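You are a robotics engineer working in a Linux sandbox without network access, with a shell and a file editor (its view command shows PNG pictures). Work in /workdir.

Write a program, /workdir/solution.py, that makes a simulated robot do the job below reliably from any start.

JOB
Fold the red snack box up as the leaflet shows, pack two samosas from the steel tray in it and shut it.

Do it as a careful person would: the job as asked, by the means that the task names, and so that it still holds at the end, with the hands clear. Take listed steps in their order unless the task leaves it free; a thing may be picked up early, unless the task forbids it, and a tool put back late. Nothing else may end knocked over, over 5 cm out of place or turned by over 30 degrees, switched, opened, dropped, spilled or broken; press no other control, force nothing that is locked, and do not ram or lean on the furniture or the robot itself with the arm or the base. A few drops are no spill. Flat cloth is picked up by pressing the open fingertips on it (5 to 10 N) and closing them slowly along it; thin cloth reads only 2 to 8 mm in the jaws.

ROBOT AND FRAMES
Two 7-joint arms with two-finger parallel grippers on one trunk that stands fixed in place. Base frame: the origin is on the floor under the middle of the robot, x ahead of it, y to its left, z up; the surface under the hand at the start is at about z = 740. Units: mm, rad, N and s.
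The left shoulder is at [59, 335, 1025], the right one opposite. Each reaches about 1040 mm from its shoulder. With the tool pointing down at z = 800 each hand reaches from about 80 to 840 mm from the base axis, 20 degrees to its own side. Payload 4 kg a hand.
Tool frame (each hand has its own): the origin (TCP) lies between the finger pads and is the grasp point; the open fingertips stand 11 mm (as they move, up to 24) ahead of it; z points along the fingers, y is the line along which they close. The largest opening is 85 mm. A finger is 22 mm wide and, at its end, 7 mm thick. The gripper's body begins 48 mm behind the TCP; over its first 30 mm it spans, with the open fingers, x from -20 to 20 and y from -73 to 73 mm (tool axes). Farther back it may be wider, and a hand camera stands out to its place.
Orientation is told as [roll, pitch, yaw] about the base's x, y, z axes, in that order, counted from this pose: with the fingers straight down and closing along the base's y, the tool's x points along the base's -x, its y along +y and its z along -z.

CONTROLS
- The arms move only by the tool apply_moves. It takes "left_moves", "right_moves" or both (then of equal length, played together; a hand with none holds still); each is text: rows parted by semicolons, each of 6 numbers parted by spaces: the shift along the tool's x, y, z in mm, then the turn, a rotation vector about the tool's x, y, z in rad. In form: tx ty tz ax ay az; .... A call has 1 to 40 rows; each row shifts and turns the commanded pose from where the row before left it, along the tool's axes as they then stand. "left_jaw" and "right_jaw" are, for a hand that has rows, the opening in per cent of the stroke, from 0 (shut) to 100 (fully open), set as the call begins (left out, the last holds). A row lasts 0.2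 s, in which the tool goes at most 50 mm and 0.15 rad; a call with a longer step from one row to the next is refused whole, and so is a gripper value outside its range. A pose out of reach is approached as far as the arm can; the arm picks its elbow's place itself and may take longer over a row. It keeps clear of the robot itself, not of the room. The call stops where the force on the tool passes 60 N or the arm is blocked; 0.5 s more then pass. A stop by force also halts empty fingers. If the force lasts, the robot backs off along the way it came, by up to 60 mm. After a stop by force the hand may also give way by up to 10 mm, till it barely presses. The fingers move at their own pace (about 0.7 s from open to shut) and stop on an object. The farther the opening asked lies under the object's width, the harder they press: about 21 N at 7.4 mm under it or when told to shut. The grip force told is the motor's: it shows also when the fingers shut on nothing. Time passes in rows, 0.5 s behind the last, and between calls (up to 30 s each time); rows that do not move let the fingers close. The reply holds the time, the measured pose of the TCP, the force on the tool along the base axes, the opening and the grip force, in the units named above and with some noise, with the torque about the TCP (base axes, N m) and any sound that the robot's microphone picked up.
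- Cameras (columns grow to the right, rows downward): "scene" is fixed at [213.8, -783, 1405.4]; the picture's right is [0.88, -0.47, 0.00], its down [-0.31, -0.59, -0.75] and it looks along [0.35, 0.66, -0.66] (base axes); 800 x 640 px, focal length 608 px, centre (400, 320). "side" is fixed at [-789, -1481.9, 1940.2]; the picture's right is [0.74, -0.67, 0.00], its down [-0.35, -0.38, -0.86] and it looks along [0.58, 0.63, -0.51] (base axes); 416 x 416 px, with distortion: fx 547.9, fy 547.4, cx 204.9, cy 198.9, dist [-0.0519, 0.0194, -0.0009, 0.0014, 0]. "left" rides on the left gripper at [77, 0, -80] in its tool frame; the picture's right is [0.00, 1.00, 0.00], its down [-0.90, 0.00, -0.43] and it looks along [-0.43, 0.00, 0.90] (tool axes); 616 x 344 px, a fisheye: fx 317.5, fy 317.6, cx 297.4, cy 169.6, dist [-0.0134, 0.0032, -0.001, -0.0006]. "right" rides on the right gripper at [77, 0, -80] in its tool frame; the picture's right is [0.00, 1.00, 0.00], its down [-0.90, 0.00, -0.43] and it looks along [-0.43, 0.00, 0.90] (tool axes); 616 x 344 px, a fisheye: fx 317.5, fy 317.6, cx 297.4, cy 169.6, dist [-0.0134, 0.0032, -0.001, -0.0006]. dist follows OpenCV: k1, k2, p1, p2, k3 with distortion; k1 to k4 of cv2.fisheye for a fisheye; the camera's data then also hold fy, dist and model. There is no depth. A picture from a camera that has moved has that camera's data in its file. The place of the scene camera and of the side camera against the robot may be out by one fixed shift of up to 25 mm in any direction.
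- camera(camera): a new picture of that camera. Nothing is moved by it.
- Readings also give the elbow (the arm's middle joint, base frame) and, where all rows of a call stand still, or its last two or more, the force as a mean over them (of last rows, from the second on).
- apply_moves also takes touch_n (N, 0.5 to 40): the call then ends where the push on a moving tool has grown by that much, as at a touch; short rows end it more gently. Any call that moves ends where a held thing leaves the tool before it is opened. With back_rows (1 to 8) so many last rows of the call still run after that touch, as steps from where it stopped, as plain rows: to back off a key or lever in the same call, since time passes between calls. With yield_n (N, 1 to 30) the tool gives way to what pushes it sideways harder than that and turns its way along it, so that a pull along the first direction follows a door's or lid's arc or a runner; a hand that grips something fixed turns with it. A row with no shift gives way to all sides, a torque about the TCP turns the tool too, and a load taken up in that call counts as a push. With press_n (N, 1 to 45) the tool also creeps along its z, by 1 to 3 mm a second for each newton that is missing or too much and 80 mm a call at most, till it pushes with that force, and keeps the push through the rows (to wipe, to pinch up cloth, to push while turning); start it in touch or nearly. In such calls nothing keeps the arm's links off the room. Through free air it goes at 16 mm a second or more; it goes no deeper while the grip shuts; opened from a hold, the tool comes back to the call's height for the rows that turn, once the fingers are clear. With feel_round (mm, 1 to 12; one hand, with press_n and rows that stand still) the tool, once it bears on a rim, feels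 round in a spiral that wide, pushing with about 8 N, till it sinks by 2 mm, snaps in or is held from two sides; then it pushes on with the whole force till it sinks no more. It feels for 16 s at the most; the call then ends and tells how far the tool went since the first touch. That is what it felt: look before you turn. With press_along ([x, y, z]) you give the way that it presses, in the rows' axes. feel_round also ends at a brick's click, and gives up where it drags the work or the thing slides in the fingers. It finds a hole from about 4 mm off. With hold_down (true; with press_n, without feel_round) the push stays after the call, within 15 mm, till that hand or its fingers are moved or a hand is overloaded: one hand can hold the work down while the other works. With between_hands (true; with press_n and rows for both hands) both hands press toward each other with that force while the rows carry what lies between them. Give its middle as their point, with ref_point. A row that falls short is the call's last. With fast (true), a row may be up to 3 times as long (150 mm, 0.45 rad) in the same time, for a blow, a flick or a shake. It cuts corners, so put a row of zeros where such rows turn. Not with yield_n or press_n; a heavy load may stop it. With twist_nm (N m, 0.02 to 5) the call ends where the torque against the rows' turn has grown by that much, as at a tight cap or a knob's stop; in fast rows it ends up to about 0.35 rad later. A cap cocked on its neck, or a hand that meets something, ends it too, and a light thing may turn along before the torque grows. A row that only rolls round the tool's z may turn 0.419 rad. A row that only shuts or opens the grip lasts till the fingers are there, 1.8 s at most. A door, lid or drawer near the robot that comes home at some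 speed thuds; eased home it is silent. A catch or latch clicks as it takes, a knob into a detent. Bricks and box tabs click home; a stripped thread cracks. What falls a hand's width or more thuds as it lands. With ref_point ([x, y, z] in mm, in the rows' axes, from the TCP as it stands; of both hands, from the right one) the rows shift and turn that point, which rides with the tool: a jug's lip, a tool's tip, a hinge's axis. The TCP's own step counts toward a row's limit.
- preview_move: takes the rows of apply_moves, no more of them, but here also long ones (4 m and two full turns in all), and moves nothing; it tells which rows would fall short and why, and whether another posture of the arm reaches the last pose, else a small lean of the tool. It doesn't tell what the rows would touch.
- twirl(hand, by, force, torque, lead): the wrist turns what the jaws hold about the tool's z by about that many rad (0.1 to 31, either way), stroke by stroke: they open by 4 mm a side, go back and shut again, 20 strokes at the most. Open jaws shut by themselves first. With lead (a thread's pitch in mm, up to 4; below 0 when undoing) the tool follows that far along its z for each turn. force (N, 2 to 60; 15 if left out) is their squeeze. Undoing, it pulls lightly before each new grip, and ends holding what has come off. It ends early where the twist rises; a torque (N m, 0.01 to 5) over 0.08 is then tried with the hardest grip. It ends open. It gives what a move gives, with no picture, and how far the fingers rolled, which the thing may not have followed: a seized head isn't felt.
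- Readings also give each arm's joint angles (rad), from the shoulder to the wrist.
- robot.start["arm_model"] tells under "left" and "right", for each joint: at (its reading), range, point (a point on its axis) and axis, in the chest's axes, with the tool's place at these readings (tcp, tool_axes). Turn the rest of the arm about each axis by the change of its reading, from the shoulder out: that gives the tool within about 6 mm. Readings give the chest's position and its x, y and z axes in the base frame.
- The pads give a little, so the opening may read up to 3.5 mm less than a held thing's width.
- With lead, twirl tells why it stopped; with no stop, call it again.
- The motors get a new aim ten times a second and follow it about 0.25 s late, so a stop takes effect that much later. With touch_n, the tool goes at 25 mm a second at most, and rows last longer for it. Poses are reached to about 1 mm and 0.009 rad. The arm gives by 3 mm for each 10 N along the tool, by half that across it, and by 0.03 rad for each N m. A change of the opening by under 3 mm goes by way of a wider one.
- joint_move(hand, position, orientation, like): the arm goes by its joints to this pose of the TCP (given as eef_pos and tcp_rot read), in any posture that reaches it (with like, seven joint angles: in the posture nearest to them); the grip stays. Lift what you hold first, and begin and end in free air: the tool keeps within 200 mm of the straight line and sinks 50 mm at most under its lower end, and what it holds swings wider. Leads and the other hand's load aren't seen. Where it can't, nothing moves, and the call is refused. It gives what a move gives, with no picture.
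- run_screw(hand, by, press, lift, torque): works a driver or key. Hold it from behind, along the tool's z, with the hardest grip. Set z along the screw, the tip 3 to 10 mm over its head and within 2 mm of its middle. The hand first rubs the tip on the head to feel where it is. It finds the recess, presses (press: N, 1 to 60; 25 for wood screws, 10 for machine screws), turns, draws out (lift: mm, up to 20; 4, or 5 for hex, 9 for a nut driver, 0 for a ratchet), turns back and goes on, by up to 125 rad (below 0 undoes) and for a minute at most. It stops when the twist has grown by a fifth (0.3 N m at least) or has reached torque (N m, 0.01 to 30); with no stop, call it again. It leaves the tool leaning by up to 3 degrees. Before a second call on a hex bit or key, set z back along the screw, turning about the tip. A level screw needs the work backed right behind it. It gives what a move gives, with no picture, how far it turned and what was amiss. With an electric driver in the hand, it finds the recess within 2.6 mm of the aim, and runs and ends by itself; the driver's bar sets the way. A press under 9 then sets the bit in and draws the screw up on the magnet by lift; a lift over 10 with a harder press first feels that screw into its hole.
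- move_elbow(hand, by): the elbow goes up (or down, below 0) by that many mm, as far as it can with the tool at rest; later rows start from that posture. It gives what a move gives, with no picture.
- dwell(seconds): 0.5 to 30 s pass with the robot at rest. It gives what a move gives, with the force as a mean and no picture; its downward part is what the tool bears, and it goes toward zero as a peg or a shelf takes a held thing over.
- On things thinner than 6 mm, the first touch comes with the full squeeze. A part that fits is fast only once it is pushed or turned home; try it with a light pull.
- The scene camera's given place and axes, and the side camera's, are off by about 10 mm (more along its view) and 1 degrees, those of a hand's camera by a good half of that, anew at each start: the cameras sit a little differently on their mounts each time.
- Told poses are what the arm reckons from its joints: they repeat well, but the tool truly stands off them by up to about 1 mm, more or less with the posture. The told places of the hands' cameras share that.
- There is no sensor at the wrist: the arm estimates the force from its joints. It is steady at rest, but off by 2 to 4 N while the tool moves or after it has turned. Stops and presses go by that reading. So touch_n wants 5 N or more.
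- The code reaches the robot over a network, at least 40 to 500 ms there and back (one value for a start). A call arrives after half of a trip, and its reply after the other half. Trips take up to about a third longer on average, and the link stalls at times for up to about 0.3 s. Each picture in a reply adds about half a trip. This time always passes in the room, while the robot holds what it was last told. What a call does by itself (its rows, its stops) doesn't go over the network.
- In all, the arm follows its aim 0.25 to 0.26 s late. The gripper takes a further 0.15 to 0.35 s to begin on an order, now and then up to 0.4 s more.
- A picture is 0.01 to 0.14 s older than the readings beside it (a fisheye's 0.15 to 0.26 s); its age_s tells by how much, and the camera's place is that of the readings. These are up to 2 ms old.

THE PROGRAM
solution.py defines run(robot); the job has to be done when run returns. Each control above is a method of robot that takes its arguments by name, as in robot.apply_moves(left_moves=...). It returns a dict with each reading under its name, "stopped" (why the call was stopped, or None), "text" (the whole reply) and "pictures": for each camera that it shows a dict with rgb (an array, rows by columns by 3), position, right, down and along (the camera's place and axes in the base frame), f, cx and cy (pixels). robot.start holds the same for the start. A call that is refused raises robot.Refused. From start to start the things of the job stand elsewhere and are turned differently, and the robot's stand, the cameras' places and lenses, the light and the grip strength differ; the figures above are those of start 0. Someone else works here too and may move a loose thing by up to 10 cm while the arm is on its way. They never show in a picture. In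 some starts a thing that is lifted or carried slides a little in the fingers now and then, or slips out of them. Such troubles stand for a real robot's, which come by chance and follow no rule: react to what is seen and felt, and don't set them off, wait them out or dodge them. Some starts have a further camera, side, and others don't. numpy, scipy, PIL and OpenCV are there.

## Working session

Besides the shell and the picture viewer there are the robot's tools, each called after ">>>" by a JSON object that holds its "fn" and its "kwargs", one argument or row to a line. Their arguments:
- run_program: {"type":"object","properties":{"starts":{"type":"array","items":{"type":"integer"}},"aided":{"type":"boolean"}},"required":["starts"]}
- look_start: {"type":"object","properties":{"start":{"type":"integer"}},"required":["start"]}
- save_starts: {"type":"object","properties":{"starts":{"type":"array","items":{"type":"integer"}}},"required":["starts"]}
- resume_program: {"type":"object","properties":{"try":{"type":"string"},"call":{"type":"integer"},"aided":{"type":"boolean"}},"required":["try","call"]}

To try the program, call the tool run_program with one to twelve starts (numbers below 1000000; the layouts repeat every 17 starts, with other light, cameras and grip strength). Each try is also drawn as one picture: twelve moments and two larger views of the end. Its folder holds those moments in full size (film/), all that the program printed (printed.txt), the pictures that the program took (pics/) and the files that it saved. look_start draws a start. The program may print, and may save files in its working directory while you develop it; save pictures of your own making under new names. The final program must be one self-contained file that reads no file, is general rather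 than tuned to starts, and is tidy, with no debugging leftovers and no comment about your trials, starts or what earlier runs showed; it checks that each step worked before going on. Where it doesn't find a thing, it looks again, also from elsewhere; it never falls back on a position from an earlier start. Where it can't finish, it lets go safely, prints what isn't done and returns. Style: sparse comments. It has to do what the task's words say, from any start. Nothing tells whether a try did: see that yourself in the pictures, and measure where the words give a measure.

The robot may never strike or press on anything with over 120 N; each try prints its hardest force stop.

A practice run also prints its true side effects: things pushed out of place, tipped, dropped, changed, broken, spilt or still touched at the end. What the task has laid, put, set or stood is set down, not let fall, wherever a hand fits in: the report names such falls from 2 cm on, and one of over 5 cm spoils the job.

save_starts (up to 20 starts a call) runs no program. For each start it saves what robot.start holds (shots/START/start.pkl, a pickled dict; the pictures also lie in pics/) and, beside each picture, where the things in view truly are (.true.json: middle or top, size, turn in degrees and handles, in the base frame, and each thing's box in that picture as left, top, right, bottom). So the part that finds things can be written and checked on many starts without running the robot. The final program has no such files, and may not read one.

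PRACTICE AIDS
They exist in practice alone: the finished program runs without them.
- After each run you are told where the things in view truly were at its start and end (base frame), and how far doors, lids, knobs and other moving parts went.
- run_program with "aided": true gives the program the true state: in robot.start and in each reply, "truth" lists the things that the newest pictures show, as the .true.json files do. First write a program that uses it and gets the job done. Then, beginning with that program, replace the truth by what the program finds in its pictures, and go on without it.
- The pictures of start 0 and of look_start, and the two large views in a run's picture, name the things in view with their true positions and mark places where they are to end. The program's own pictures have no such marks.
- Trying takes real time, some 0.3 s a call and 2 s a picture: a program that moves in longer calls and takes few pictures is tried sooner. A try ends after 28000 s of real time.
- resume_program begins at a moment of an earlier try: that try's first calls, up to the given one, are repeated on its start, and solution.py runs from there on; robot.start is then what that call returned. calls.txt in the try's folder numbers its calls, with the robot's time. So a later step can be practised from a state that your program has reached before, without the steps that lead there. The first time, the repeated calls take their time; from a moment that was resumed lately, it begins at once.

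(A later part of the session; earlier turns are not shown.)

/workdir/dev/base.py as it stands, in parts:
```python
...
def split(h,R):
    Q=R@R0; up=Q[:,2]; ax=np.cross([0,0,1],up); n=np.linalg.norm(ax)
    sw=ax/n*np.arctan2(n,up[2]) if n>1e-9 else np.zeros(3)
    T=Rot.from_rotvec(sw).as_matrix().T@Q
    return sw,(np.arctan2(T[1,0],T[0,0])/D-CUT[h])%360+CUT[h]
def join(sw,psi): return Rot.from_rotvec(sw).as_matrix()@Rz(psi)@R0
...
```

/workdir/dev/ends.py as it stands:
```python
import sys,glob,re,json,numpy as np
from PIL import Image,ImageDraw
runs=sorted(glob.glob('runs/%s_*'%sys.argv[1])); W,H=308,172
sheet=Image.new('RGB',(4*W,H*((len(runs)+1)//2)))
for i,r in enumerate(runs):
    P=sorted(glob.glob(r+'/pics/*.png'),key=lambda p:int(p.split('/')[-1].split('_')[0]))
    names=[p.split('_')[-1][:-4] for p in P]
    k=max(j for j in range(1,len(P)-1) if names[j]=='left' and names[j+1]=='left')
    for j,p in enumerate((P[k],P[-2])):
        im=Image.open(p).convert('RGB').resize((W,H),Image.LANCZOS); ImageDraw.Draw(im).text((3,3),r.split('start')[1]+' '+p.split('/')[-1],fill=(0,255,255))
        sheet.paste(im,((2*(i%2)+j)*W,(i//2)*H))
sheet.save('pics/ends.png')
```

```bash
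cd /workdir; cat src/b_model.py src/c_vision.py
```

```text
# ---------------------------------------------------------------- the box

CARD = 3.0
WALL = 49.0
SIDE_U, EAR_V, END_V, WING_U, LID = 96.5, 88.3, 91.6, 92.1, 172.6
TOP = 6.8


def strip(v0, w0, v1, w1):
    return [(-w0, v0), (w0, v0), (w1, v1), (-w1, v1)]


def blank():
    """Panels as name: (parent, a point of the crease, its axis, outline in the flat blank)."""
    front, back = END_V + WALL, -END_V - WALL
    panels = {
        'base': (None, (0, 0), (0, 0), strip(-END_V, SIDE_U, END_V, SIDE_U)),
        'front': ('base', (0, END_V), (1, 0), strip(END_V, 96.5, front, 96.5)),
        'top': ('front', (0, front), (1, 0), strip(front, 92.3, front + TOP, 92.3)),
        'inner': ('top', (0, front + TOP), (1, 0), strip(front + TOP, 92.3, 195.6, 92.3)),
        'back': ('base', (0, -END_V), (-1, 0), strip(-END_V, 96.5, back, 96.5)),
        'lid': ('back', (0, back), (-1, 0), strip(back, WING_U, back - LID, WING_U)),
        'flap': ('lid', (0, back - LID), (-1, 0), strip(back - LID, 86.6, -353.8, 76.6)),
    }
    side = [(SIDE_U, -EAR_V), (145.5, -EAR_V), (145.5, EAR_V), (SIDE_U, EAR_V)]
    wing = [(WING_U + d, back - s) for s, d in
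            ((5, 0), (8, 9), (15, 20), (26, 29), (49, 41), (149, 41), (166, 0))]
    for s in (1, -1):
        panels['side', s] = ('base', (s * SIDE_U, 0), (0, -s), np.multiply(side, (s, 1)))
        panels['wing', s] = ('lid', (s * WING_U, 0), (0, -s), np.multiply(wing, (s, 1)))
        for e, end in ((1, 149), (-1, 143.7)):
            ear = [(99.5, EAR_V), (143.7, EAR_V), (143.7, end - 19), (133, end), (99.5, end)]
            panels['ear', s, e] = (('side', s), (0, e * EAR_V), (e, 0), np.multiply(ear, (s, e)))
    return panels


class Panel:
    def __init__(self, parent, point, axis, outline):
        self.parent = parent
        self.point, self.axis = np.r_[point, 0.0], np.r_[axis, 0.0]
        corners = np.array(outline, float)
        edges = np.roll(corners, -1, 0) - corners
        out = normed(edges[:, ::-1] * (1, -1))
        self.out = out * np.sign(dot(corners - corners.mean(0), out))[:, None]
        self.reach = dot(corners, self.out)
        marks = []
        for corner, edge, out in zip(corners, edges, self.out):
            n = max(1, int(np.linalg.norm(edge) / 6))
            marks += [np.r_[corner + edge * (k + 0.5) / n, normed(edge), out] for k in range(n)]
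        self.marks = np.array(marks)


PANELS = {name: Panel(*spec) for name, spec in blank().items()}
NAMES = list(PANELS)
STATE = ['x', 'y', 'turn'] + NAMES[1:]
CARRIES = np.eye(len(NAMES), dtype=bool)
for child, name in enumerate(NAMES[1:], 1):
    CARRIES[:, child] |= CARRIES[:, NAMES.index(PANELS[name].parent)]
WOOD, GREY, RED = 0, 1, 2


class Box:
    """Place of the base and the angle of every crease."""

    def __init__(self, values):
        self.values = np.array(values, float)
        self.origin = np.r_[self.values[:2], TABLE]
        self.axes = rz(self.values[2])
        frames = {'base': (self.axes, self.origin + (0, 0, CARD / 2))}
        for name in NAMES[1:]:
            panel = PANELS[name]
            R, t = frames[panel.parent]
            Q = R @ rot(panel.axis, self[name])
            frames[name] = Q, t + (R - Q) @ panel.point
        self.frames = frames

    def __getitem__(self, key):
        return self.values[STATE.index(key)]

    def changed(self, changes):
        values = self.values.copy()
        for key, value in changes.items():
            values[STATE.index(key)] = value
        return Box(values)

    def world(self, point):
        return self.origin + np.asarray(point, float) @ self.axes.T

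    def local(self, point):
        return (np.asarray(point, float) - self.origin) @ self.axes

    def cast(self, eye, points):
        """Colour and panel that the rays from eye through points meet first."""
        depth = np.full(len(points), np.inf)
        colour, owner = np.full(len(points), WOOD), np.full(len(points), -1)
        for k, (name, panel) in enumerate(PANELS.items()):
            R, t = self.frames[name]
            o, d = (eye - t) @ R, (points - eye) @ R
            face = np.sign(o[2]) * CARD / 2
            for w, tone in ((face, GREY if face > 0 else RED), (-face, WOOD)):
                s = (w - o[2]) / (d[:, 2] + 1e-9)
                hit = ((o[:2] + s[:, None] * d[:, :2]) @ panel.out.T < panel.reach + 0.01).all(1)
                hit &= (s > 0) & (s < depth)
                depth[hit], colour[hit], owner[hit] = s[hit], tone, k
        return colour, owner

    def outline(self, eye, pixel):
        """Points on the borders of grey or red faces that show against another colour and not edge-on."""
        parts = []
        for k, (name, panel) in enumerate(PANELS.items()):
            R, t = self.frames[name]
            x, y, z = (eye - t) @ R
            face = np.sign(z) * CARD / 2
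            m = panel.marks[np.linalg.norm(panel.marks[:, :2] - (x, y), axis=1) < 12 * abs(z)]
            parts.append(np.c_[m[:, :2] @ R[:, :2].T + t + face * R[:, 2], m[:, 2:4] @ R[:, :2].T,
                               m[:, 4:] @ R[:, :2].T, np.tile((k, GREY if face > 0 else RED), (len(m), 1))])
        m = np.vstack(parts)
        points, owner, colour = m[:, :3], m[:, 9].astype(int), m[:, 10].astype(int)
        across = normed(np.cross(points - eye, m[:, 3:6]))
        step = np.maximum(np.linalg.norm(points - eye, axis=1) * pixel, 0.8)
        across *= (np.sign(dot(across, m[:, 6:9])) * step)[:, None]
        keep = np.arange(len(points))
        for k in (-1, 4.5, 1.5, -3.5):
            seen, first = self.cast(eye, points[keep] + k * across[keep])
            same = seen == colour[keep]
            keep = keep[same & (first == owner[keep]) if k == -1 else same == (k < 0)]
        return points[keep], across[keep], owner[keep], colour[keep]


# ---------------------------------------------------------------- seeing

SHOULDER = {LEFT: np.array([60.0, 330, 1025]), RIGHT: np.array([60.0, -330, 1025])}
UPPER_ARM, FOREARM, WRIST = 421.0, 314.4, 309.5


def tool_pose(reading, hand):
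    R = Rotation.from_euler('xyz', reading[hand + '_tcp_rot']).as_matrix() @ DOWN
    return np.array(reading[hand + '_eef_pos'], float), R


def tip_length(opening):
    return float(np.interp(opening, (15, 30, 45, 60, 75, 85), (24.2, 23.4, 21.7, 18.9, 14.7, 11)))


def hand_spheres(pose, opening, whole=True):
    """The hand as rows of x, y, z, radius; without whole, only the fingers."""
    half, tip = opening / 2, tip_length(opening)
    balls = [(0, s * y, z, r) for s in (1, -1) for y, z, r in (
        (half + 3, tip - 8, 12), (half + 3, tip - 22, 12), (half + 5, tip - 36, 14),
        (0.7 * half + 18, tip - 54, 20), (0.3 * half + 40, -62, 22))]
    if whole:
        balls += [(0, 0, z, 44) for z in range(-85, -330, -45)]
        balls += [(80, 0, -95, 32), (-42, 0, -113, 28), (50, 22, -180, 28), (50, -22, -180, 28)]
    balls = np.array(balls, float)
    return np.c_[pose[0] + balls[:, :3] @ pose[1].T, balls[:, 3]]


def robot_spheres(reading, camera):
    """What of the robot may stand in the way of that camera."""
    parts = []
    for hand in HANDS:
        p, R = pose = tool_pose(reading, hand)
        parts.append(hand_spheres(pose, reading[hand + '_opening'], hand != camera))
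        if hand != camera:
            elbow = reading[hand + '_elbow']
            links = np.r_[np.linspace(p - WRIST * R[:, 2], elbow, 8), np.linspace(elbow, SHOULDER[hand], 9)]
            parts.append(np.c_[links, np.full(len(links), 55)])
    return np.vstack(parts)


def balanced(rgb):
    """Logarithms of red, green and blue, with the camera's colour cast taken out."""
    colour = np.log(cv2.GaussianBlur(rgb.astype(np.float32), (0, 0), 0.7) + 8)
    bright = colour[colour.min(-1) > 4.4]
    warmth = bright[:, 0] - bright[:, 2]
    counts, bins = np.histogram(warmth, 25, (-0.24, 0.26))
    grey = bright[np.abs(warmth - bins[counts.argmax()] - 0.01) < 0.03]
    return cv2.split(colour - np.median(grey, 0) if len(grey) else colour)


class View:
    """One picture. A mount is the camera's true shift and turn in its own axes."""

    def __init__(self, camera, picture, reading):
        self.camera, self.picture = camera, picture
        self.told = np.array([picture[k] for k in ('right', 'down', 'along')], float).T
        self.pixel = 1 / picture['f']
        self.spheres = robot_spheres(reading, camera)
        r, g, b = balanced(picture['rgb'])
        self.warmth, self.redness, self.yellowness = r - b, r - g, g - b
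        self.maps = {GREY: np.clip(1 - self.warmth / 0.5, 0, 1.5),
                     RED: np.clip((self.redness - 0.22) / 0.7, 0, 1.2)}
        self.mount(np.zeros(6))

    def mount(self, mount):
        self.eye = np.array(self.picture['position'], float) + self.told @ mount[:3]
        self.axes = self.told @ Rotation.from_rotvec(mount[3:] * DEG).as_matrix()
        return self

    def project(self, points):
        c = self.picture
        x, y, z = np.moveaxis((points - self.eye) @ self.axes, -1, 0)
        if c.get('model') == 'fisheye':
            r = np.hypot(x, y) + 1e-9
            t = np.arctan2(r, z)
            scale = t * np.polyval(np.r_[c['dist'][3::-1], 1], t * t) / r
            a, b = x * scale, y * scale
            ahead = t < 1.05
        else:
            a, b = x / np.maximum(z, 1), y / np.maximum(z, 1)
            ahead = (z > 1) & (a * a + b * b < 1.5)
            if 'dist' in c:
                k1, k2, p1, p2, k3 = c['dist']
                r2 = a * a + b * b
                scale = np.polyval((k3, k2, k1, 1), r2)
                a, b = (a * scale + 2 * p1 * a * b + p2 * (r2 + 2 * a * a),
                        b * scale + 2 * p2 * a * b + p1 * (r2 + 2 * b * b))
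        col, row = c['cx'] + c['f'] * a, c['cy'] + c.get('fy', c['f']) * b
        return np.where(ahead, col, -9).astype(np.float32), row.astype(np.float32)

    def sample(self, image, points):
        """Values of image at a two-dimensional array of points; nan outside the picture."""
        return cv2.remap(image, *self.project(points), cv2.INTER_LINEAR, borderValue=np.nan)

    def hidden(self, points):
        rays, centres = points - self.eye, self.spheres[:, :3] - self.eye
        along = normed(rays) @ centres.T
        inside = dot(centres, centres) - along ** 2 < (self.spheres[:, 3] + 3) ** 2
        return (inside & (along > 0) & (along < np.linalg.norm(rays, axis=-1)[..., None] + 10)).any(-1)

    def match(self, box):
        """How well the picture's colours bear out the box, counted over a fan of rays."""
        a, b = np.meshgrid(np.arange(-54, 54, 0.8) * DEG, np.arange(-31, 31, 0.8) * DEG)
        off_axis = np.hypot(a, b)
        shrink = np.sinc(off_axis / np.pi)
        points = self.eye + 400 * np.stack([a * shrink, b * shrink, np.cos(off_axis)], -1) @ self.axes.T
        grey, red = (self.sample(self.maps[tone], points) for tone in (GREY, RED))
        shown = np.isfinite(grey) & ~self.hidden(points)
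        colour = box.cast(self.eye, points[shown])[0]
        return (np.where(red[shown] > 0.5, 1, -1)[colour == RED].sum()
                + np.where(grey[shown] > 0.5, 0.5, -1)[colour == GREY].sum())

    def edges(self, box, span):
        """Expected border points and how many pixels off each is found; nan where it is not."""
        points, across, owner, colour = box.outline(self.eye, self.pixel)
        steps = np.arange(-span - 3, span + 4)
        lines = points[:, None] + steps[:, None] * across[:, None]
        profile = np.zeros(lines.shape[:2], np.float32)
        for tone in (GREY, RED):
            if (colour == tone).any():
                profile[colour == tone] = self.sample(self.maps[tone], lines[colour == tone])
        keep = np.isfinite(profile[:, span:span + 7]).all(1) & ~self.hidden(points)
        points, across, owner, p = points[keep], across[keep], owner[keep], profile[keep]
        inside = (p[:, :-6] + p[:, 1:-5] + p[:, 2:-4]) / 3
        outside = (p[:, 4:-2] + p[:, 5:-1] + p[:, 6:]) / 3
        drop = np.nan_to_num(np.where(inside > 0.5, inside - outside, 0))
        best = np.argmax(np.minimum(drop, 0.6) + 0.3 * drop - 0.2 * (steps[3:-3] / span) ** 2, 1)
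        rows = np.arange(len(p))[:, None]
        window = best[:, None] + np.arange(7)
        fall = np.maximum(-np.diff(np.nan_to_num(p[rows, window]), axis=1), 0) ** 2
        offset = steps[best + 3] + fall @ np.arange(-2.5, 3) / (fall.sum(1) + 1e-9)
        found = drop[rows[:, 0], best] > 0.3
        found &= ~self.hidden(points + offset[:, None] * across)
        return points, across, owner, np.where(found, offset, np.nan)


class Fit:
    """Moves the box model, and with calibrate the camera mounts, onto the borders seen."""

    def __init__(self, views, box, spread, mounts, calibrate=False, spans=(20, 12, 8, 5, 4, 4)):
        cameras = sorted({v.camera for v in views}) if calibrate else []
        self.mounts = dict(mounts)
        start = np.r_[box.values, np.ravel([mounts[c] for c in cameras])]
        prior = 1 / np.r_[spread, (6, 6, 15, 0.7, 0.7, 0.7) * len(cameras)] ** 2
        x, n = start.copy(), len(STATE)
        for span in spans:
            J, error = self.measure(views, Box(x[:n]), span, cameras)
            found = np.isfinite(error)
            J, e, step = J[found], error[found], np.zeros(len(x))
            for scale in np.geomspace(span / 2, max(span / 8, 0.8), 4):
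                w = 0.25 / (1 + ((e - J @ step) / scale) ** 2) ** 2
                H = J.T @ (J * w[:, None]) + np.diag(prior)
                step = np.linalg.solve(H, J.T @ (w * e) + prior * (start - x))
            x += step
            for k, c in enumerate(cameras):
                self.mounts[c] = x[n + 6 * k:n + 6 * k + 6]
        self.box = Box(x[:n])
        self.expected, self.agreeing = len(error), np.sum(np.abs(e - J @ step) < 2)

    def measure(self, views, box, span, cameras):
        creases = [(R @ PANELS[k].axis, t + R @ PANELS[k].point) for k, (R, t) in box.frames.items()]
        axes, pivots = np.array(creases).transpose(1, 0, 2)
        axes[0], pivots[0] = (0, 0, 1), box.origin
        parts = []
        for view in views:
            points, across, owner, offset = view.mount(self.mounts[view.camera]).edges(box, span)
            grad = across / dot(across, across)[:, None]
            turns = dot(np.cross(points[:, None] - pivots, grad[:, None]), axes) * DEG * CARRIES.T[owner]
            own = -np.c_[grad @ view.axes, np.cross(points - view.eye, grad) @ view.axes * DEG]
            J = np.hstack([grad[:, :2], turns] + [own * (c == view.camera) for c in cameras])
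            parts.append((J, offset))
        return [np.concatenate(part) for part in zip(*parts)]

    def support(self):
        """Share of the expected border that was seen."""
        return self.agreeing / max(self.expected, 1)

    def score(self):
        return self.agreeing - 0.5 * self.expected


def table_grid(centre, half, cell):
    x, y = np.meshgrid(*[np.arange(c - r, c + r + 1, cell) for c, r in zip(centre, half)])
    return np.stack([x, y, np.full(x.shape, TABLE + CARD)], -1)


def search_box(views, box, half, turns, cell=6):
    """The best few places of the box, as it is folded, within half of where it is thought to be."""
    reach = np.array((420, 420))
    area = table_grid(box.origin[:2], reach + half, cell)
    patch = table_grid(box.origin[:2], reach, cell)
    kernel = np.ones((7, 7), np.uint8)
    images = []
    for view in views:
        shown = ~view.hidden(area)
        grey, red = (np.minimum(view.sample(view.maps[tone], area), 1) for tone in (GREY, RED))
        wood = 1 - np.maximum(grey, red)
        images.append([np.nan_to_num(m - 0.5) * shown.astype(np.float32) for m in (wood, grey, red)])
    places = []
    for turn in turns:
        turned, total = box.changed({'turn': turn}), 0
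        for view, maps in zip(views, images):
            colour, owner = (a.reshape(patch.shape[:2]) for a in turned.cast(view.eye, patch.reshape(-1, 3)))
            body = (owner >= 0).astype(np.uint8)
            masks = (2.0 * (cv2.dilate(body, kernel) - body), colour == GREY, colour == RED)
            total += sum(cv2.matchTemplate(m, k.astype(np.float32), cv2.TM_CCORR) for m, k in zip(maps, masks))
        row, col = np.unravel_index(total.argmax(), total.shape)
        x, y = box.origin[:2] - half + cell * np.array((col, row))
        places.append((total.max(), turned.changed({'x': x, 'y': y})))
    return [place for _, place in sorted(places, key=lambda p: -p[0])[:3]]


def bare_wood(view):
    return ((view.warmth > 0.25) & (view.redness < 0.42) & (view.yellowness > 0.12)
            & (view.yellowness < 0.52)).astype(np.float32)


SAMOSA = 19.5


def find_samosas(view, centre, half, cell):
    """Yellow triangles as (middle, direction of one tip), the clearest first."""
    wood = bare_wood(view) > 0
    wood = np.median(view.yellowness[wood]) if wood.mean() > 0.05 else 0.27
    area = table_grid(centre, (half, half), cell)
    image = np.minimum(*[view.sample(view.yellowness, area + (0, 0, h)) for h in (2, 19)]) - wood
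    image = np.where(np.isnan(image) | view.hidden(area), 0, np.clip(image, -0.15, 0.25)).astype(np.float32)
    spots = table_grid((0, 0), np.full(2, cell * np.ceil(48 / cell)), cell)[..., :2]
    scores = []
    for angle in range(0, 120, 5):
        sides = spots @ np.array([-unit(angle + k) for k in (0, 120, 240)]).T - SAMOSA
        out = sides.max(-1)
        near = np.linalg.norm(spots, axis=-1) < 34
        masks = [near & (out < -1), near & (out < 0) & (out > -4)]
        masks += [near & (sides[..., k] == out) & (out > 0) & (out < 5) for k in range(3)]
        body, rim, *around = [cv2.filter2D(image, -1, np.float32(m / m.sum())) for m in masks]
        clear = (body > 0.05) & (rim - np.max(around, 0) > 0.04)
        scores.append(np.where(clear, rim - np.mean(around, 0), 0))
    scores, found = np.array(scores), []
    while scores.max() > 0.07:
        k, row, col = np.unravel_index(scores.argmax(), scores.shape)
        found.append((area[row, col, :2], 5 * k))
        scores[:, np.linalg.norm(area - area[row, col], axis=-1) < 40] = 0
    return found
```

```bash
cd /workdir; python3 - <<'E'
import ast,collections,re
s=open('solution.py').read(); t=ast.parse(s)
words=collections.Counter(re.findall(r'[A-Za-z_]\w*',s))
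defs=[n.name for n in ast.walk(t) if isinstance(n,(ast.FunctionDef,ast.ClassDef))]
defs+=[x.id for n in t.body if isinstance(n,ast.Assign) for tg in n.targets for x in ast.walk(tg) if isinstance(x,ast.Name)]
print('unused:',[d for d in defs if words[d]<2 and not d.startswith('__')])
print('imports:',[ast.unparse(n) for n in t.body if isinstance(n,(ast.Import,ast.ImportFrom))])
E
grep -nE '#' solution.py | cut -c1-150
```

```text
unused: ['run']
imports: ['from collections import namedtuple', 'from contextlib import suppress', 'from functools import partial', 'import cv2', 'import numpy as np', 'from scipy.spatial.transform import Rotation']
55:# ---------------------------------------------------------------- the box
184:# ---------------------------------------------------------------- seeing
431:# ---------------------------------------------------------------- moving
742:# ---------------------------------------------------------------- folding
746:# Stages of pinching the front strips, so far apart that the jaws never go by way of a wider opening.
830:    # A top crease that has been bent before gives way further till the front wall follows.
836:    # The top strip now wedges on the ears, so that the inner crease takes the rest of the fold.
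881:        # The top strip has taken too much of the fold: levering over the ears shifts it to the inner crease.
927:        # Far to the right, the open lid would be out of reach: the box is drawn to where its front part lay.
1073:# ---------------------------------------------------------------- the whole job
1124:    free[:, max(edge - 4, 0):edge + 2] = 1  # the table's near edge needs less room than things do
1168:        # The near edge may lie flush with the table's: there the fingers sink only after the first bit.
1327:# Expected are the angles that the step should leave, others what else may come of it.
```

>>> {"fn": "run_program", "kwargs": {
  "starts": [3009,3011,3012,3013,3016]
}}

```text
start 3009: the program ran to its end; ended at 858 s after 441 calls; force stops 0; side effects: none; picture: runs/079_start3009/film.png
truly, at the start (base frame, mm): red snack box middle [447.0, -165.0, 741.0], turned 172.0 degrees; samosa middle [562.0, 238.0, 753.0], turned 166.0 degrees; red snack box inside top [446.0, -167.0, 743.0], turned 172.0 degrees; samosa middle [552.0, 155.0, 753.0], turned 6.0 degrees; steel tray middle [559.0, 197.0, 745.0], turned -6.0 degrees; red snack box back wall middle [430.0, -280.0, 741.0], turned to -0.0 degrees (shut 90.0, open 0.0); red snack box left back ear middle [550.0, -297.0, 741.0], turned to 0.0 degrees (shut 90.0, open 0.0); red snack box left side middle [566.0, -182.0, 741.0], turned to 0.0 degrees (shut 90.0, open 0.0); red snack box inner wall middle [471.0, 5.0, 741.0], turned to -0.0 degrees (shut 90.0, open 0.0); red snack box lid middle [414.0, -390.0, 741.0], turned to 0.0 degrees (shut 90.0, open 0.0); red snack box left lid wing middle [524.0, -409.0, 741.0], turned to 0.0 degrees (shut 90.0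, open 0.0); red snack box right back ear middle [310.0, -262.0, 741.0], turned to 0.0 degrees (shut 90.0, open 0.0); red snack box wall top middle [467.0, -22.0, 741.0], turned to -0.0 degrees (shut 90.0, open 0.0); red snack box right side middle [327.0, -148.0, 741.0], turned to 0.0 degrees (shut 90.0, open 0.0); red snack box front wall middle [463.0, -50.0, 741.0], turned to -0.0 degrees (shut 90.0, open 0.0); red baby t-shirt middle [773.0, 267.0, 760.0], its own corners (two of the hem, then the upper outer ends) [[729.0, 288.0, 741.0], [761.0, 285.0, 742.0], [711.0, 298.0, 743.0], [804.0, 213.0, 741.0]], the middle of its top edge [780.0, 336.0, 742.0], 28% lying open
truly, at the end (base frame, mm): red snack box middle [466.0, -169.0, 741.0], turned 179.0 degrees; samosa middle [499.0, -162.0, 752.0], turned 59.0 degrees; red snack box inside top [466.0, -171.0, 743.0], turned 179.0 degrees; samosa middle [429.0, -174.0, 752.0], turned 179.0 degrees; red snack box wall top middle [468.0, -81.0, 791.0], turned to 89.4 degrees (shut 90.0, open 0.0); red snack box right front ear middle [400.0, -80.0, 766.0], turned to 89.6 degrees (shut 90.0, open 0.0); red snack box front wall middle [468.0, -77.0, 766.0], turned to 89.4 degrees (shut 90.0, open 0.0); red snack box lid flap middle [467.0, -89.0, 768.0], turned to 86.3 degrees (shut 90.0, open 0.0); red snack box inner wall middle [468.0, -84.0, 766.0], turned to 89.8 degrees (shut 90.0, open 0.0); red snack box right back ear middle [396.0, -257.0, 766.0], turned to 89.4 degrees (shut 90.0, open 0.0); red snack box back wall middle [465.0, -262.0, 766.0], turned to 87.5 degrees (shut 90.0, open 0.0); red snack box lid middle [466.0, -176.0, 789.0], turned to 93.4 degrees (shut 90.0, open 0.0); red snack box left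 front ear middle [535.0, -82.0, 766.0], turned to 89.6 degrees (shut 90.0, open 0.0); red snack box right lid wing middle [376.0, -172.0, 770.0], turned to 95.6 degrees (shut 90.0, open 0.0); red snack box right side middle [370.0, -168.0, 766.0], turned to 89.4 degrees (shut 90.0, open 0.0); red snack box left back ear middle [534.0, -259.0, 766.0], turned to 89.4 degrees (shut 90.0, open 0.0)
truly, parts that move: red snack box back wall turns from 90 (shut) to 0 (open) degrees: -0 at the start, -2.2 to 90.6 on the way, 87.5 at the end; red snack box left back ear turns from 90 (shut) to 0 (open) degrees: 0 at the start, -8.4 to 153.2 on the way, 89.4 at the end; red snack box left side turns from 90 (shut) to 0 (open) degrees: 0 at the start, 0 to 138.6 on the way, 89.4 at the end; red snack box inner wall turns from 90 (shut) to 0 (open) degrees: -0 at the start, -0 to 122.2 on the way, 89.8 at the end; red snack box lid turns from 90 (shut) to 0 (open) degrees: 0 at the start, -2.3 to 93.4 on the way, 93.4 at the end; red snack box left lid wing turns from 90 (shut) to 0 (open) degrees: 0 at the start, 0 to 166 on the way, 97.2 at the end; red snack box right back ear turns from 90 (shut) to 0 (open) degrees: 0 at the start, -12.3 to 161 on the way, 89.4 at the end; red snack box wall top turns from 90 (shut) to 0 (open) degrees: -0 at the start, -0 to 94.9 on the way, 89.4 at the end
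The box is folded, holds two samosas and is shut.

start 3011: the program ran to its end; ended at 879 s after 441 calls; force stops 0; side effects: none; picture: runs/079_start3011/film.png
truly, at the start (base frame, mm): red snack box middle [411.0, -70.0, 741.0], turned -162.0 degrees; samosa middle [412.0, 261.0, 753.0], turned -96.0 degrees; red snack box inside top [412.0, -72.0, 743.0], turned -162.0 degrees; samosa middle [494.0, 263.0, 753.0], turned 104.0 degrees; red snack box back wall middle [448.0, -180.0, 741.0], turned to -0.0 degrees (shut 90.0, open 0.0); red snack box right back ear middle [333.0, -218.0, 741.0], turned to 0.0 degrees (shut 90.0, open 0.0); red snack box left back ear middle [562.0, -142.0, 741.0], turned to 0.0 degrees (shut 90.0, open 0.0); red snack box right side middle [296.0, -108.0, 741.0], turned to 0.0 degrees (shut 90.0, open 0.0); red snack box lid middle [483.0, -286.0, 741.0], turned to 0.0 degrees (shut 90.0, open 0.0); red snack box left side middle [526.0, -32.0, 741.0], turned to 0.0 degrees (shut 90.0, open 0.0); steel tray middle [452.0, 263.0, 745.0], turned 92.0 degrees; red snack box right lid wing middle [378.0, -324.0, 741.0], turned to 0.0 degrees (shut 90.0, open 0.0); red snack box left lid wing middle [589.0, -254.0, 741.0], turned to 0.0 degrees (shut 90.0, open 0.0); red snack box front wall middle [374.0, 40.0, 741.0], turned to -0.0 degrees (shut 90.0, open 0.0); red baby t-shirt middle [673.0, 417.0, 760.0], its own corners (two of the hem, then the upper outer ends) [[629.0, 438.0, 741.0], [661.0, 435.0, 742.0], [611.0, 448.0, 743.0], [704.0, 363.0, 741.0]], the middle of its top edge [680.0, 486.0, 742.0], 28% lying open; leaflet middle [721.0, -30.0, 873.0], turned -76.0 degrees
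truly, at the end (base frame, mm): red snack box middle [430.0, -61.0, 741.0], turned -174.0 degrees; samosa middle [477.0, -75.0, 752.0], turned -115.0 degrees; red snack box inside top [430.0, -63.0, 743.0], turned -174.0 degrees; samosa middle [388.0, -83.0, 752.0], turned 125.0 degrees; red snack box wall top middle [421.0, 27.0, 791.0], turned to 87.7 degrees (shut 90.0, open 0.0); red snack box right front ear middle [354.0, 20.0, 766.0], turned to 89.6 degrees (shut 90.0, open 0.0); red snack box front wall middle [420.0, 30.0, 766.0], turned to 89.4 degrees (shut 90.0, open 0.0); red snack box inner wall middle [421.0, 23.0, 767.0], turned to 91.5 degrees (shut 90.0, open 0.0); red snack box lid flap middle [421.0, 19.0, 768.0], turned to 86.3 degrees (shut 90.0, open 0.0); red snack box lid middle [430.0, -68.0, 789.0], turned to 93.4 degrees (shut 90.0, open 0.0); red snack box back wall middle [439.0, -153.0, 766.0], turned to 87.5 degrees (shut 90.0, open 0.0); red snack box right back ear middle [370.0, -156.0, 766.0], turned to 89.4 degrees (shut 90.0, open 0.0); red snack box left front ear middle [488.0, 34.0, 766.0], turned to 89.6 degrees (shut 90.0, open 0.0); red snack box right lid wing middle [340.0, -74.0, 770.0], turned to 93.2 degrees (shut 90.0, open 0.0); red snack box right side middle [334.0, -71.0, 766.0], turned to 89.6 degrees (shut 90.0, open 0.0); red snack box left back ear middle [508.0, -142.0, 766.0], turned to 89.5 degrees (shut 90.0, open 0.0)
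truly, parts that move: red snack box back wall turns from 90 (shut) to 0 (open) degrees: -0 at the start, -2.2 to 90.5 on the way, 87.5 at the end; red snack box right back ear turns from 90 (shut) to 0 (open) degrees: 0 at the start, -11 to 161.9 on the way, 89.4 at the end; red snack box left back ear turns from 90 (shut) to 0 (open) degrees: 0 at the start, -7 to 153.7 on the way, 89.5 at the end; red snack box right side turns from 90 (shut) to 0 (open) degrees: 0 at the start, -0.1 to 139.9 on the way, 89.6 at the end; red snack box lid turns from 90 (shut) to 0 (open) degrees: 0 at the start, -1.1 to 93.4 on the way, 93.4 at the end; red snack box left side turns from 90 (shut) to 0 (open) degrees: 0 at the start, 0 to 137.9 on the way, 89.4 at the end; red snack box right lid wing turns from 90 (shut) to 0 (open) degrees: 0 at the start, 0 to 159.9 on the way, 93.2 at the end; red snack box left lid wing turns from 90 (shut) to 0 (open) degrees: 0 at the start, -0.1 to 158.6 on the way, 92.5 at the end
The box is folded, holds two samosas and is shut.

start 3012: the program ran to its end; ended at 1065 s after 473 calls; force stops 0; side effects: none; picture: runs/079_start3012/film.png
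truly, at the start (base frame, mm): red snack box middle [495.0, -103.0, 741.0], turned 168.0 degrees; samosa middle [527.0, 290.0, 753.0], turned 133.0 degrees; red snack box inside top [494.0, -105.0, 743.0], turned 168.0 degrees; samosa middle [474.0, 226.0, 753.0], turned -27.0 degrees; steel tray middle [502.0, 258.0, 745.0], turned -39.0 degrees; red snack box back wall middle [471.0, -217.0, 741.0], turned to -0.0 degrees (shut 90.0, open 0.0); red snack box left back ear middle [589.0, -241.0, 741.0], turned to 0.0 degrees (shut 90.0, open 0.0); red snack box left side middle [613.0, -128.0, 741.0], turned to 0.0 degrees (shut 90.0, open 0.0); red snack box lid middle [448.0, -326.0, 741.0], turned to 0.0 degrees (shut 90.0, open 0.0); red snack box inner wall middle [530.0, 65.0, 741.0], turned to -0.0 degrees (shut 90.0, open 0.0); red snack box right back ear middle [353.0, -192.0, 741.0], turned to 0.0 degrees (shut 90.0, open 0.0); red snack box right side middle [376.0, -78.0, 741.0], turned to 0.0 degrees (shut 90.0, open 0.0); red snack box left lid wing middle [556.0, -351.0, 741.0], turned to 0.0 degrees (shut 90.0, open 0.0); red snack box wall top middle [524.0, 38.0, 741.0], turned to -0.0 degrees (shut 90.0, open 0.0); red snack box front wall middle [518.0, 11.0, 741.0], turned to -0.0 degrees (shut 90.0, open 0.0); red snack box right front ear middle [400.0, 37.0, 741.0], turned to -0.0 degrees (shut 90.0, open 0.0)
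truly, at the end (base frame, mm): red snack box middle [503.0, -110.0, 741.0], turned 175.0 degrees; samosa middle [534.0, -130.0, 752.0], turned 117.0 degrees; red snack box inside top [502.0, -111.0, 743.0], turned 175.0 degrees; samosa middle [464.0, -110.0, 752.0], turned -4.0 degrees; red snack box wall top middle [510.0, -21.0, 791.0], turned to 86.6 degrees (shut 90.0, open 0.0); red snack box right front ear middle [443.0, -16.0, 766.0], turned to 89.6 degrees (shut 90.0, open 0.0); red snack box front wall middle [511.0, -18.0, 766.0], turned to 89.4 degrees (shut 90.0, open 0.0); red snack box inner wall middle [510.0, -25.0, 767.0], turned to 92.6 degrees (shut 90.0, open 0.0); red snack box lid flap middle [510.0, -30.0, 768.0], turned to 86.4 degrees (shut 90.0, open 0.0); red snack box lid middle [502.0, -117.0, 789.0], turned to 93.3 degrees (shut 90.0, open 0.0); red snack box back wall middle [494.0, -202.0, 766.0], turned to 87.5 degrees (shut 90.0, open 0.0); red snack box right back ear middle [426.0, -192.0, 766.0], turned to 89.4 degrees (shut 90.0, open 0.0); red snack box left front ear middle [578.0, -27.0, 766.0], turned to 89.6 degrees (shut 90.0, open 0.0); red snack box right lid wing middle [413.0, -106.0, 770.0], turned to 97.1 degrees (shut 90.0, open 0.0); red snack box right side middle [406.0, -101.0, 766.0], turned to 89.4 degrees (shut 90.0, open 0.0); red snack box left back ear middle [564.0, -204.0, 766.0], turned to 89.4 degrees (shut 90.0, open 0.0)
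truly, parts that move: red snack box back wall turns from 90 (shut) to 0 (open) degrees: -0 at the start, -1.1 to 90.5 on the way, 87.5 at the end; red snack box left back ear turns from 90 (shut) to 0 (open) degrees: 0 at the start, -7.7 to 152.9 on the way, 89.4 at the end; red snack box left side turns from 90 (shut) to 0 (open) degrees: 0 at the start, 0 to 138.3 on the way, 89.4 at the end; red snack box lid turns from 90 (shut) to 0 (open) degrees: 0 at the start, -1.1 to 93.3 on the way, 93.3 at the end; red snack box inner wall turns from 90 (shut) to 0 (open) degrees: -0 at the start, -1 to 122.2 on the way, 92.6 at the end; red snack box right back ear turns from 90 (shut) to 0 (open) degrees: 0 at the start, -12.4 to 153.5 on the way, 89.4 at the end; red snack box right side turns from 90 (shut) to 0 (open) degrees: 0 at the start, 0 to 140.5 on the way, 89.4 at the end; red snack box left lid wing turns from 90 (shut) to 0 (open) degrees: 0 at the start, -0.4 to 172 on the way, 100.6 at the end
The box is folded, holds two samosas and is shut.

start 3013: the program ran to its end; ended at 875 s after 442 calls; force stops 0; side effects: none; picture: runs/079_start3013/film.png
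truly, at the start (base frame, mm): red snack box middle [457.0, -39.0, 741.0], turned 167.0 degrees; samosa middle [464.0, 284.0, 753.0], turned -56.0 degrees; red snack box inside top [456.0, -41.0, 743.0], turned 167.0 degrees; samosa middle [527.0, 339.0, 753.0], turned 144.0 degrees; red snack box left back ear middle [550.0, -178.0, 741.0], turned to 0.0 degrees (shut 90.0, open 0.0); red snack box left side middle [575.0, -65.0, 741.0], turned to 0.0 degrees (shut 90.0, open 0.0); red snack box back wall middle [432.0, -153.0, 741.0], turned to -0.0 degrees (shut 90.0, open 0.0); red snack box left lid wing middle [515.0, -288.0, 741.0], turned to 0.0 degrees (shut 90.0, open 0.0); red snack box lid middle [407.0, -261.0, 741.0], turned to 0.0 degrees (shut 90.0, open 0.0); red snack box left front ear middle [600.0, 49.0, 741.0], turned to -0.0 degrees (shut 90.0, open 0.0); red snack box front wall middle [482.0, 74.0, 741.0], turned to -0.0 degrees (shut 90.0, open 0.0); red snack box right back ear middle [314.0, -126.0, 741.0], turned to 0.0 degrees (shut 90.0, open 0.0); red snack box right side middle [339.0, -13.0, 741.0], turned to 0.0 degrees (shut 90.0, open 0.0); leaflet middle [793.0, 0.0, 873.0], turned -87.0 degrees; steel tray middle [494.0, 312.0, 745.0], turned 132.0 degrees; red snack box wall top middle [488.0, 102.0, 741.0], turned to -0.0 degrees (shut 90.0, open 0.0)
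truly, at the end (base frame, mm): red snack box middle [465.0, -41.0, 741.0], turned 177.0 degrees; samosa middle [497.0, -59.0, 752.0], turned 116.0 degrees; red snack box inside top [465.0, -43.0, 743.0], turned 177.0 degrees; samosa middle [433.0, -36.0, 752.0], turned -63.0 degrees; red snack box wall top middle [470.0, 47.0, 791.0], turned to 86.4 degrees (shut 90.0, open 0.0); red snack box front wall middle [470.0, 50.0, 766.0], turned to 89.4 degrees (shut 90.0, open 0.0); red snack box inner wall middle [470.0, 43.0, 767.0], turned to 92.7 degrees (shut 90.0, open 0.0); red snack box lid flap middle [469.0, 39.0, 766.0], turned to 85.9 degrees (shut 90.0, open 0.0); red snack box lid middle [465.0, -48.0, 789.0], turned to 93.8 degrees (shut 90.0, open 0.0); red snack box back wall middle [460.0, -134.0, 766.0], turned to 87.5 degrees (shut 90.0, open 0.0); red snack box right back ear middle [392.0, -126.0, 766.0], turned to 89.6 degrees (shut 90.0, open 0.0); red snack box left front ear middle [537.0, 44.0, 766.0], turned to 89.6 degrees (shut 90.0, open 0.0); red snack box right lid wing middle [373.0, -41.0, 769.0], turned to 90.1 degrees (shut 90.0, open 0.0); red snack box right side middle [369.0, -36.0, 766.0], turned to 89.5 degrees (shut 90.0, open 0.0); red snack box left back ear middle [530.0, -133.0, 766.0], turned to 89.5 degrees (shut 90.0, open 0.0); red snack box left lid wing middle [556.0, -50.0, 769.0], turned to 93.2 degrees (shut 90.0, open 0.0)
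truly, parts that move: red snack box left back ear turns from 90 (shut) to 0 (open) degrees: 0 at the start, -5 to 155 on the way, 89.5 at the end; red snack box left side turns from 90 (shut) to 0 (open) degrees: 0 at the start, 0 to 137 on the way, 89.5 at the end; red snack box back wall turns from 90 (shut) to 0 (open) degrees: -0 at the start, -2.2 to 90.5 on the way, 87.5 at the end; red snack box left lid wing turns from 90 (shut) to 0 (open) degrees: 0 at the start, 0 to 160.5 on the way, 93.2 at the end; red snack box lid turns from 90 (shut) to 0 (open) degrees: 0 at the start, -1.1 to 93.8 on the way, 93.8 at the end; red snack box left front ear turns from 90 (shut) to 0 (open) degrees: -0 at the start, -5 to 136.9 on the way, 89.6 at the end; red snack box front wall turns from 90 (shut) to 0 (open) degrees: -0 at the start, -0.1 to 92.4 on the way, 89.4 at the end; red snack box right back ear turns from 90 (shut) to 0 (open) degrees: 0 at the start, -17.1 to 152 on the way, 89.6 at the end
The box is folded, holds two samosas and is shut.

start 3016: the program ran to its end; ended at 939 s after 485 calls; force stops 1, the hardest at 60 N; side effects: none; picture: runs/079_start3016/film.png
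truly, at the start (base frame, mm): red snack box middle [432.0, -73.0, 741.0], turned 152.0 degrees; samosa middle [405.0, 344.0, 753.0], turned -167.0 degrees; red snack box inside top [431.0, -75.0, 743.0], turned 152.0 degrees; samosa middle [435.0, 267.0, 753.0], turned 33.0 degrees; red baby t-shirt middle [673.0, 367.0, 760.0], its own corners (two of the hem, then the upper outer ends) [[629.0, 388.0, 741.0], [661.0, 384.0, 742.0], [611.0, 397.0, 743.0], [704.0, 313.0, 741.0]], the middle of its top edge [681.0, 436.0, 742.0], 28% lying open; steel tray middle [421.0, 307.0, 745.0], turned 21.0 degrees; red snack box back wall middle [378.0, -176.0, 741.0], turned to -0.0 degrees (shut 90.0, open 0.0); red snack box left side middle [539.0, -130.0, 741.0], turned to 0.0 degrees (shut 90.0, open 0.0); red snack box left back ear middle [485.0, -232.0, 741.0], turned to 0.0 degrees (shut 90.0, open 0.0); red snack box front wall middle [485.0, 30.0, 741.0], turned to -0.0 degrees (shut 90.0, open 0.0); red snack box right side middle [324.0, -17.0, 741.0], turned to 0.0 degrees (shut 90.0, open 0.0); red snack box left front ear middle [593.0, -25.0, 741.0], turned to -0.0 degrees (shut 90.0, open 0.0); red snack box right back ear middle [271.0, -120.0, 741.0], turned to 0.0 degrees (shut 90.0, open 0.0); red snack box wall top middle [498.0, 54.0, 741.0], turned to -0.0 degrees (shut 90.0, open 0.0); leaflet middle [718.0, -34.0, 873.0], turned -82.0 degrees; red snack box lid middle [326.0, -275.0, 741.0], turned to 0.0 degrees (shut 90.0, open 0.0)
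truly, at the end (base frame, mm): red snack box middle [447.0, -82.0, 741.0], turned 178.0 degrees; samosa middle [479.0, -75.0, 752.0], turned 56.0 degrees; red snack box inside top [446.0, -84.0, 743.0], turned 178.0 degrees; samosa middle [408.0, -85.0, 752.0], turned 178.0 degrees; red snack box wall top middle [449.0, 6.0, 791.0], turned to 88.8 degrees (shut 90.0, open 0.0); red snack box right front ear middle [382.0, 8.0, 766.0], turned to 89.6 degrees (shut 90.0, open 0.0); red snack box front wall middle [449.0, 10.0, 766.0], turned to 89.4 degrees (shut 90.0, open 0.0); red snack box inner wall middle [449.0, 3.0, 767.0], turned to 90.4 degrees (shut 90.0, open 0.0); red snack box lid flap middle [449.0, -2.0, 767.0], turned to 86.0 degrees (shut 90.0, open 0.0); red snack box back wall middle [444.0, -175.0, 766.0], turned to 87.5 degrees (shut 90.0, open 0.0); red snack box right back ear middle [375.0, -169.0, 766.0], turned to 89.4 degrees (shut 90.0, open 0.0); red snack box lid middle [446.0, -89.0, 789.0], turned to 93.6 degrees (shut 90.0, open 0.0); red snack box left front ear middle [516.0, 4.0, 766.0], turned to 89.6 degrees (shut 90.0, open 0.0); red snack box right lid wing middle [355.0, -84.0, 770.0], turned to 93.0 degrees (shut 90.0, open 0.0); red snack box right side middle [350.0, -80.0, 766.0], turned to 89.5 degrees (shut 90.0, open 0.0); red snack box left back ear middle [513.0, -172.0, 766.0], turned to 89.5 degrees (shut 90.0, open 0.0)
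truly, parts that move: red snack box back wall turns from 90 (shut) to 0 (open) degrees: -0 at the start, -2.2 to 90.6 on the way, 87.5 at the end; red snack box left side turns from 90 (shut) to 0 (open) degrees: 0 at the start, 0 to 138.3 on the way, 89.4 at the end; red snack box left back ear turns from 90 (shut) to 0 (open) degrees: 0 at the start, -7.7 to 154.9 on the way, 89.5 at the end; red snack box front wall turns from 90 (shut) to 0 (open) degrees: -0 at the start, -0.1 to 90.6 on the way, 89.4 at the end; red snack box right side turns from 90 (shut) to 0 (open) degrees: 0 at the start, 0 to 142 on the way, 89.5 at the end; red snack box left front ear turns from 90 (shut) to 0 (open) degrees: -0 at the start, -7.8 to 138.5 on the way, 89.6 at the end; red snack box right back ear turns from 90 (shut) to 0 (open) degrees: 0 at the start, -16.3 to 158.8 on the way, 89.4 at the end; red snack box wall top turns from 90 (shut) to 0 (open) degrees: -0 at the start, -0 to 92.9 on the way, 88.8 at the end
The box is folded, holds two samosas and is shut.
```

```bash
cd /workdir; python3 dev/ends.py 079; python3 - <<'E'
import difflib
def seq(r):
    L=[l.split() for l in open('/workdir/runs/%s/calls.txt'%r)]
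    return L,''.join(l[3][0] for l in L)
R,a=seq('079_start3011')
for r in ('079_start3012','079_start3016'):
    L,b=seq(r); print(r)
    for t,i,j,k,l in difflib.SequenceMatcher(None,a,b,autojunk=False).get_opcodes():
        if t!='equal': print(' ',t,'ref',i+1,a[i:j],'-> call',k+1,b[k:l],'t=',L[min(k,len(L)-1)][1])
E
grep -h STEP runs/073_start151372/log.txt | cut -c1-60 | tr '\n' ';'; echo; grep -h STEP runs/073_start125109/log.txt | head -7| cut -c1-60 | tr '\n' ';'
```

```text
079_start3012
  insert ref 31  -> call 31 aadccaaaaadcc t= 81.3
  insert ref 186  -> call 199 aaaadaadcadccadccaaa t= 474.2
  delete ref 403 j -> call 436  t= 984.4
079_start3016
  insert ref 46  -> call 46 aaaaadccaaaaaaaadccaadcc t= 99.4
  insert ref 186  -> call 210 aaaadaadcadccadccaaaa t= 431.9
  delete ref 403 j -> call 448  t= 870.6
STEP 0 call 58 raise the near side t=116;STEP 1 call 82 raise the far side t=162;STEP 2 call 107 turn the far back ear in t=209;STEP 3 call 126 turn the near back ear in t=248;STEP 4 call 140 turn the far front ear in t=275;STEP 5 call 160 turn the near front ear in t=318;STEP 6 call 174 roll the front wall t=345;STEP 7 call 194 lock the front wall t=394;STEP 8 call 230 raise the back wall t=462;STEP 9 call 263 bend the far wing t=522;STEP 10 call 286 bend the near wing t=571;STEP 11 call 304 crease the near wing t=607;STEP 12 call 318 crease the far wing t=634;STEP 13 call 332 bend the flap t=661;STEP 14 call 359 pack two samosas t=711;STEP 15 call 422 shut the lid t=789;
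STEP 0 call 45 raise the near side t=103;STEP 1 call 69 raise the far side t=153;STEP 2 call 94 turn the far back ear in t=204;STEP 3 call 113 turn the near back ear in t=245;STEP 4 call 127 turn the far front ear in t=275;STEP 5 call 147 turn the near front ear in t=322;STEP 6 call 161 roll the front wall t=351;
```

View /workdir/pics/ends.png

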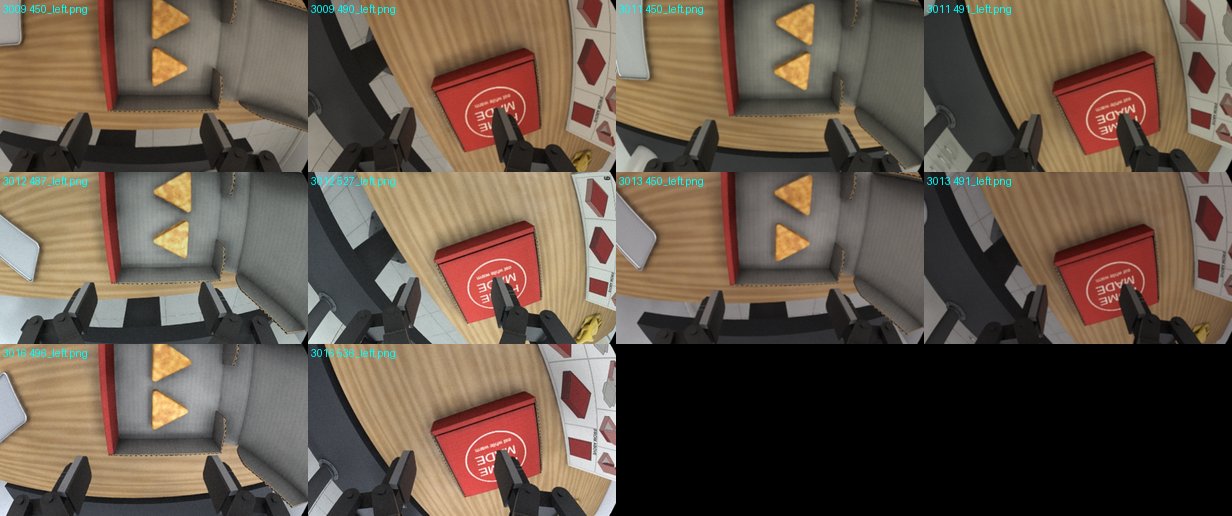

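```bash
cd /workdir; python3 - <<'E'
import difflib,glob
def seq(r):
    L=[l.split() for l in open(r+'/calls.txt')]
    L=[l for l in L if l[3][0]!='j']
    return L,''.join(l[3][0] for l in L)
R,a=seq('runs/079_start3011')
for r in sorted(glob.glob('runs/07[59]_*')):
    L,b=seq(r)
    print(r[5:],[(t[0],R[min(i,len(R)-1)][0],j-i,l-k) for t,i,j,k,l in difflib.SequenceMatcher(None,a,b,autojunk=False).get_opcodes() if t!='equal' and abs((j-i)-(l-k))>4])
for r in ('runs/079_start3011','runs/079_start3016'):
    L=[l.split() for l in open(r+'/calls.txt')]
    print(' '.join('%s:%s%.1f'%(l[0],l[3][0],float(l[1])-float(p[1])) for p,l in zip(L[43:72],L[44:73])))
E
cmp solution.py /tmp/solution_075.py && cmp solution.py runs/079_start3016/solution.py && echo "solution.py is the tested final build"
```

```text
075_start1013 [('i', '206', 0, 10)]
075_start1014 []
075_start1015 [('d', '31', 13, 0), ('i', '187', 0, 16)]
075_start1016 [('i', '31', 0, 13)]
075_start1017 [('i', '46', 0, 14)]
075_start1018 [('d', '31', 13, 0)]
075_start1019 []
075_start1021 []
075_start1025 []
075_start1026 []
075_start1028 []
075_start1029 []
079_start3009 []
079_start3011 []
079_start3012 [('i', '31', 0, 13), ('i', '186', 0, 20)]
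079_start3013 []
079_start3016 [('i', '46', 0, 24), ('i', '186', 0, 21)]
45:a1.5 46:a2.0 47:a2.6 48:a2.0 49:a2.5 50:a4.0 51:d1.1 52:c0.2 53:c0.2 54:a1.4 55:a1.8 56:a2.7 57:a1.2 58:a1.8 59:a4.7 60:d6.7 61:a1.8 62:a1.2 63:a4.1 64:d1.1 65:c0.1 66:a3.4 67:d1.1 68:c0.2 69:c0.2 70:a3.8 71:a1.7 72:a2.6 73:a2.0
45:a1.4 46:a2.0 47:a2.6 48:a1.9 49:a2.4 50:a4.0 51:d1.1 52:c0.1 53:c0.2 54:a1.3 55:a1.8 56:a0.9 57:a1.4 58:a2.0 59:a4.0 60:a2.1 61:a2.6 62:d1.1 63:c0.1 64:c0.2 65:a2.9 66:a2.9 67:d1.1 68:c0.1 69:c0.2 70:a5.8 71:a2.6 72:a1.8 73:a2.4
solution.py is the tested final build
```

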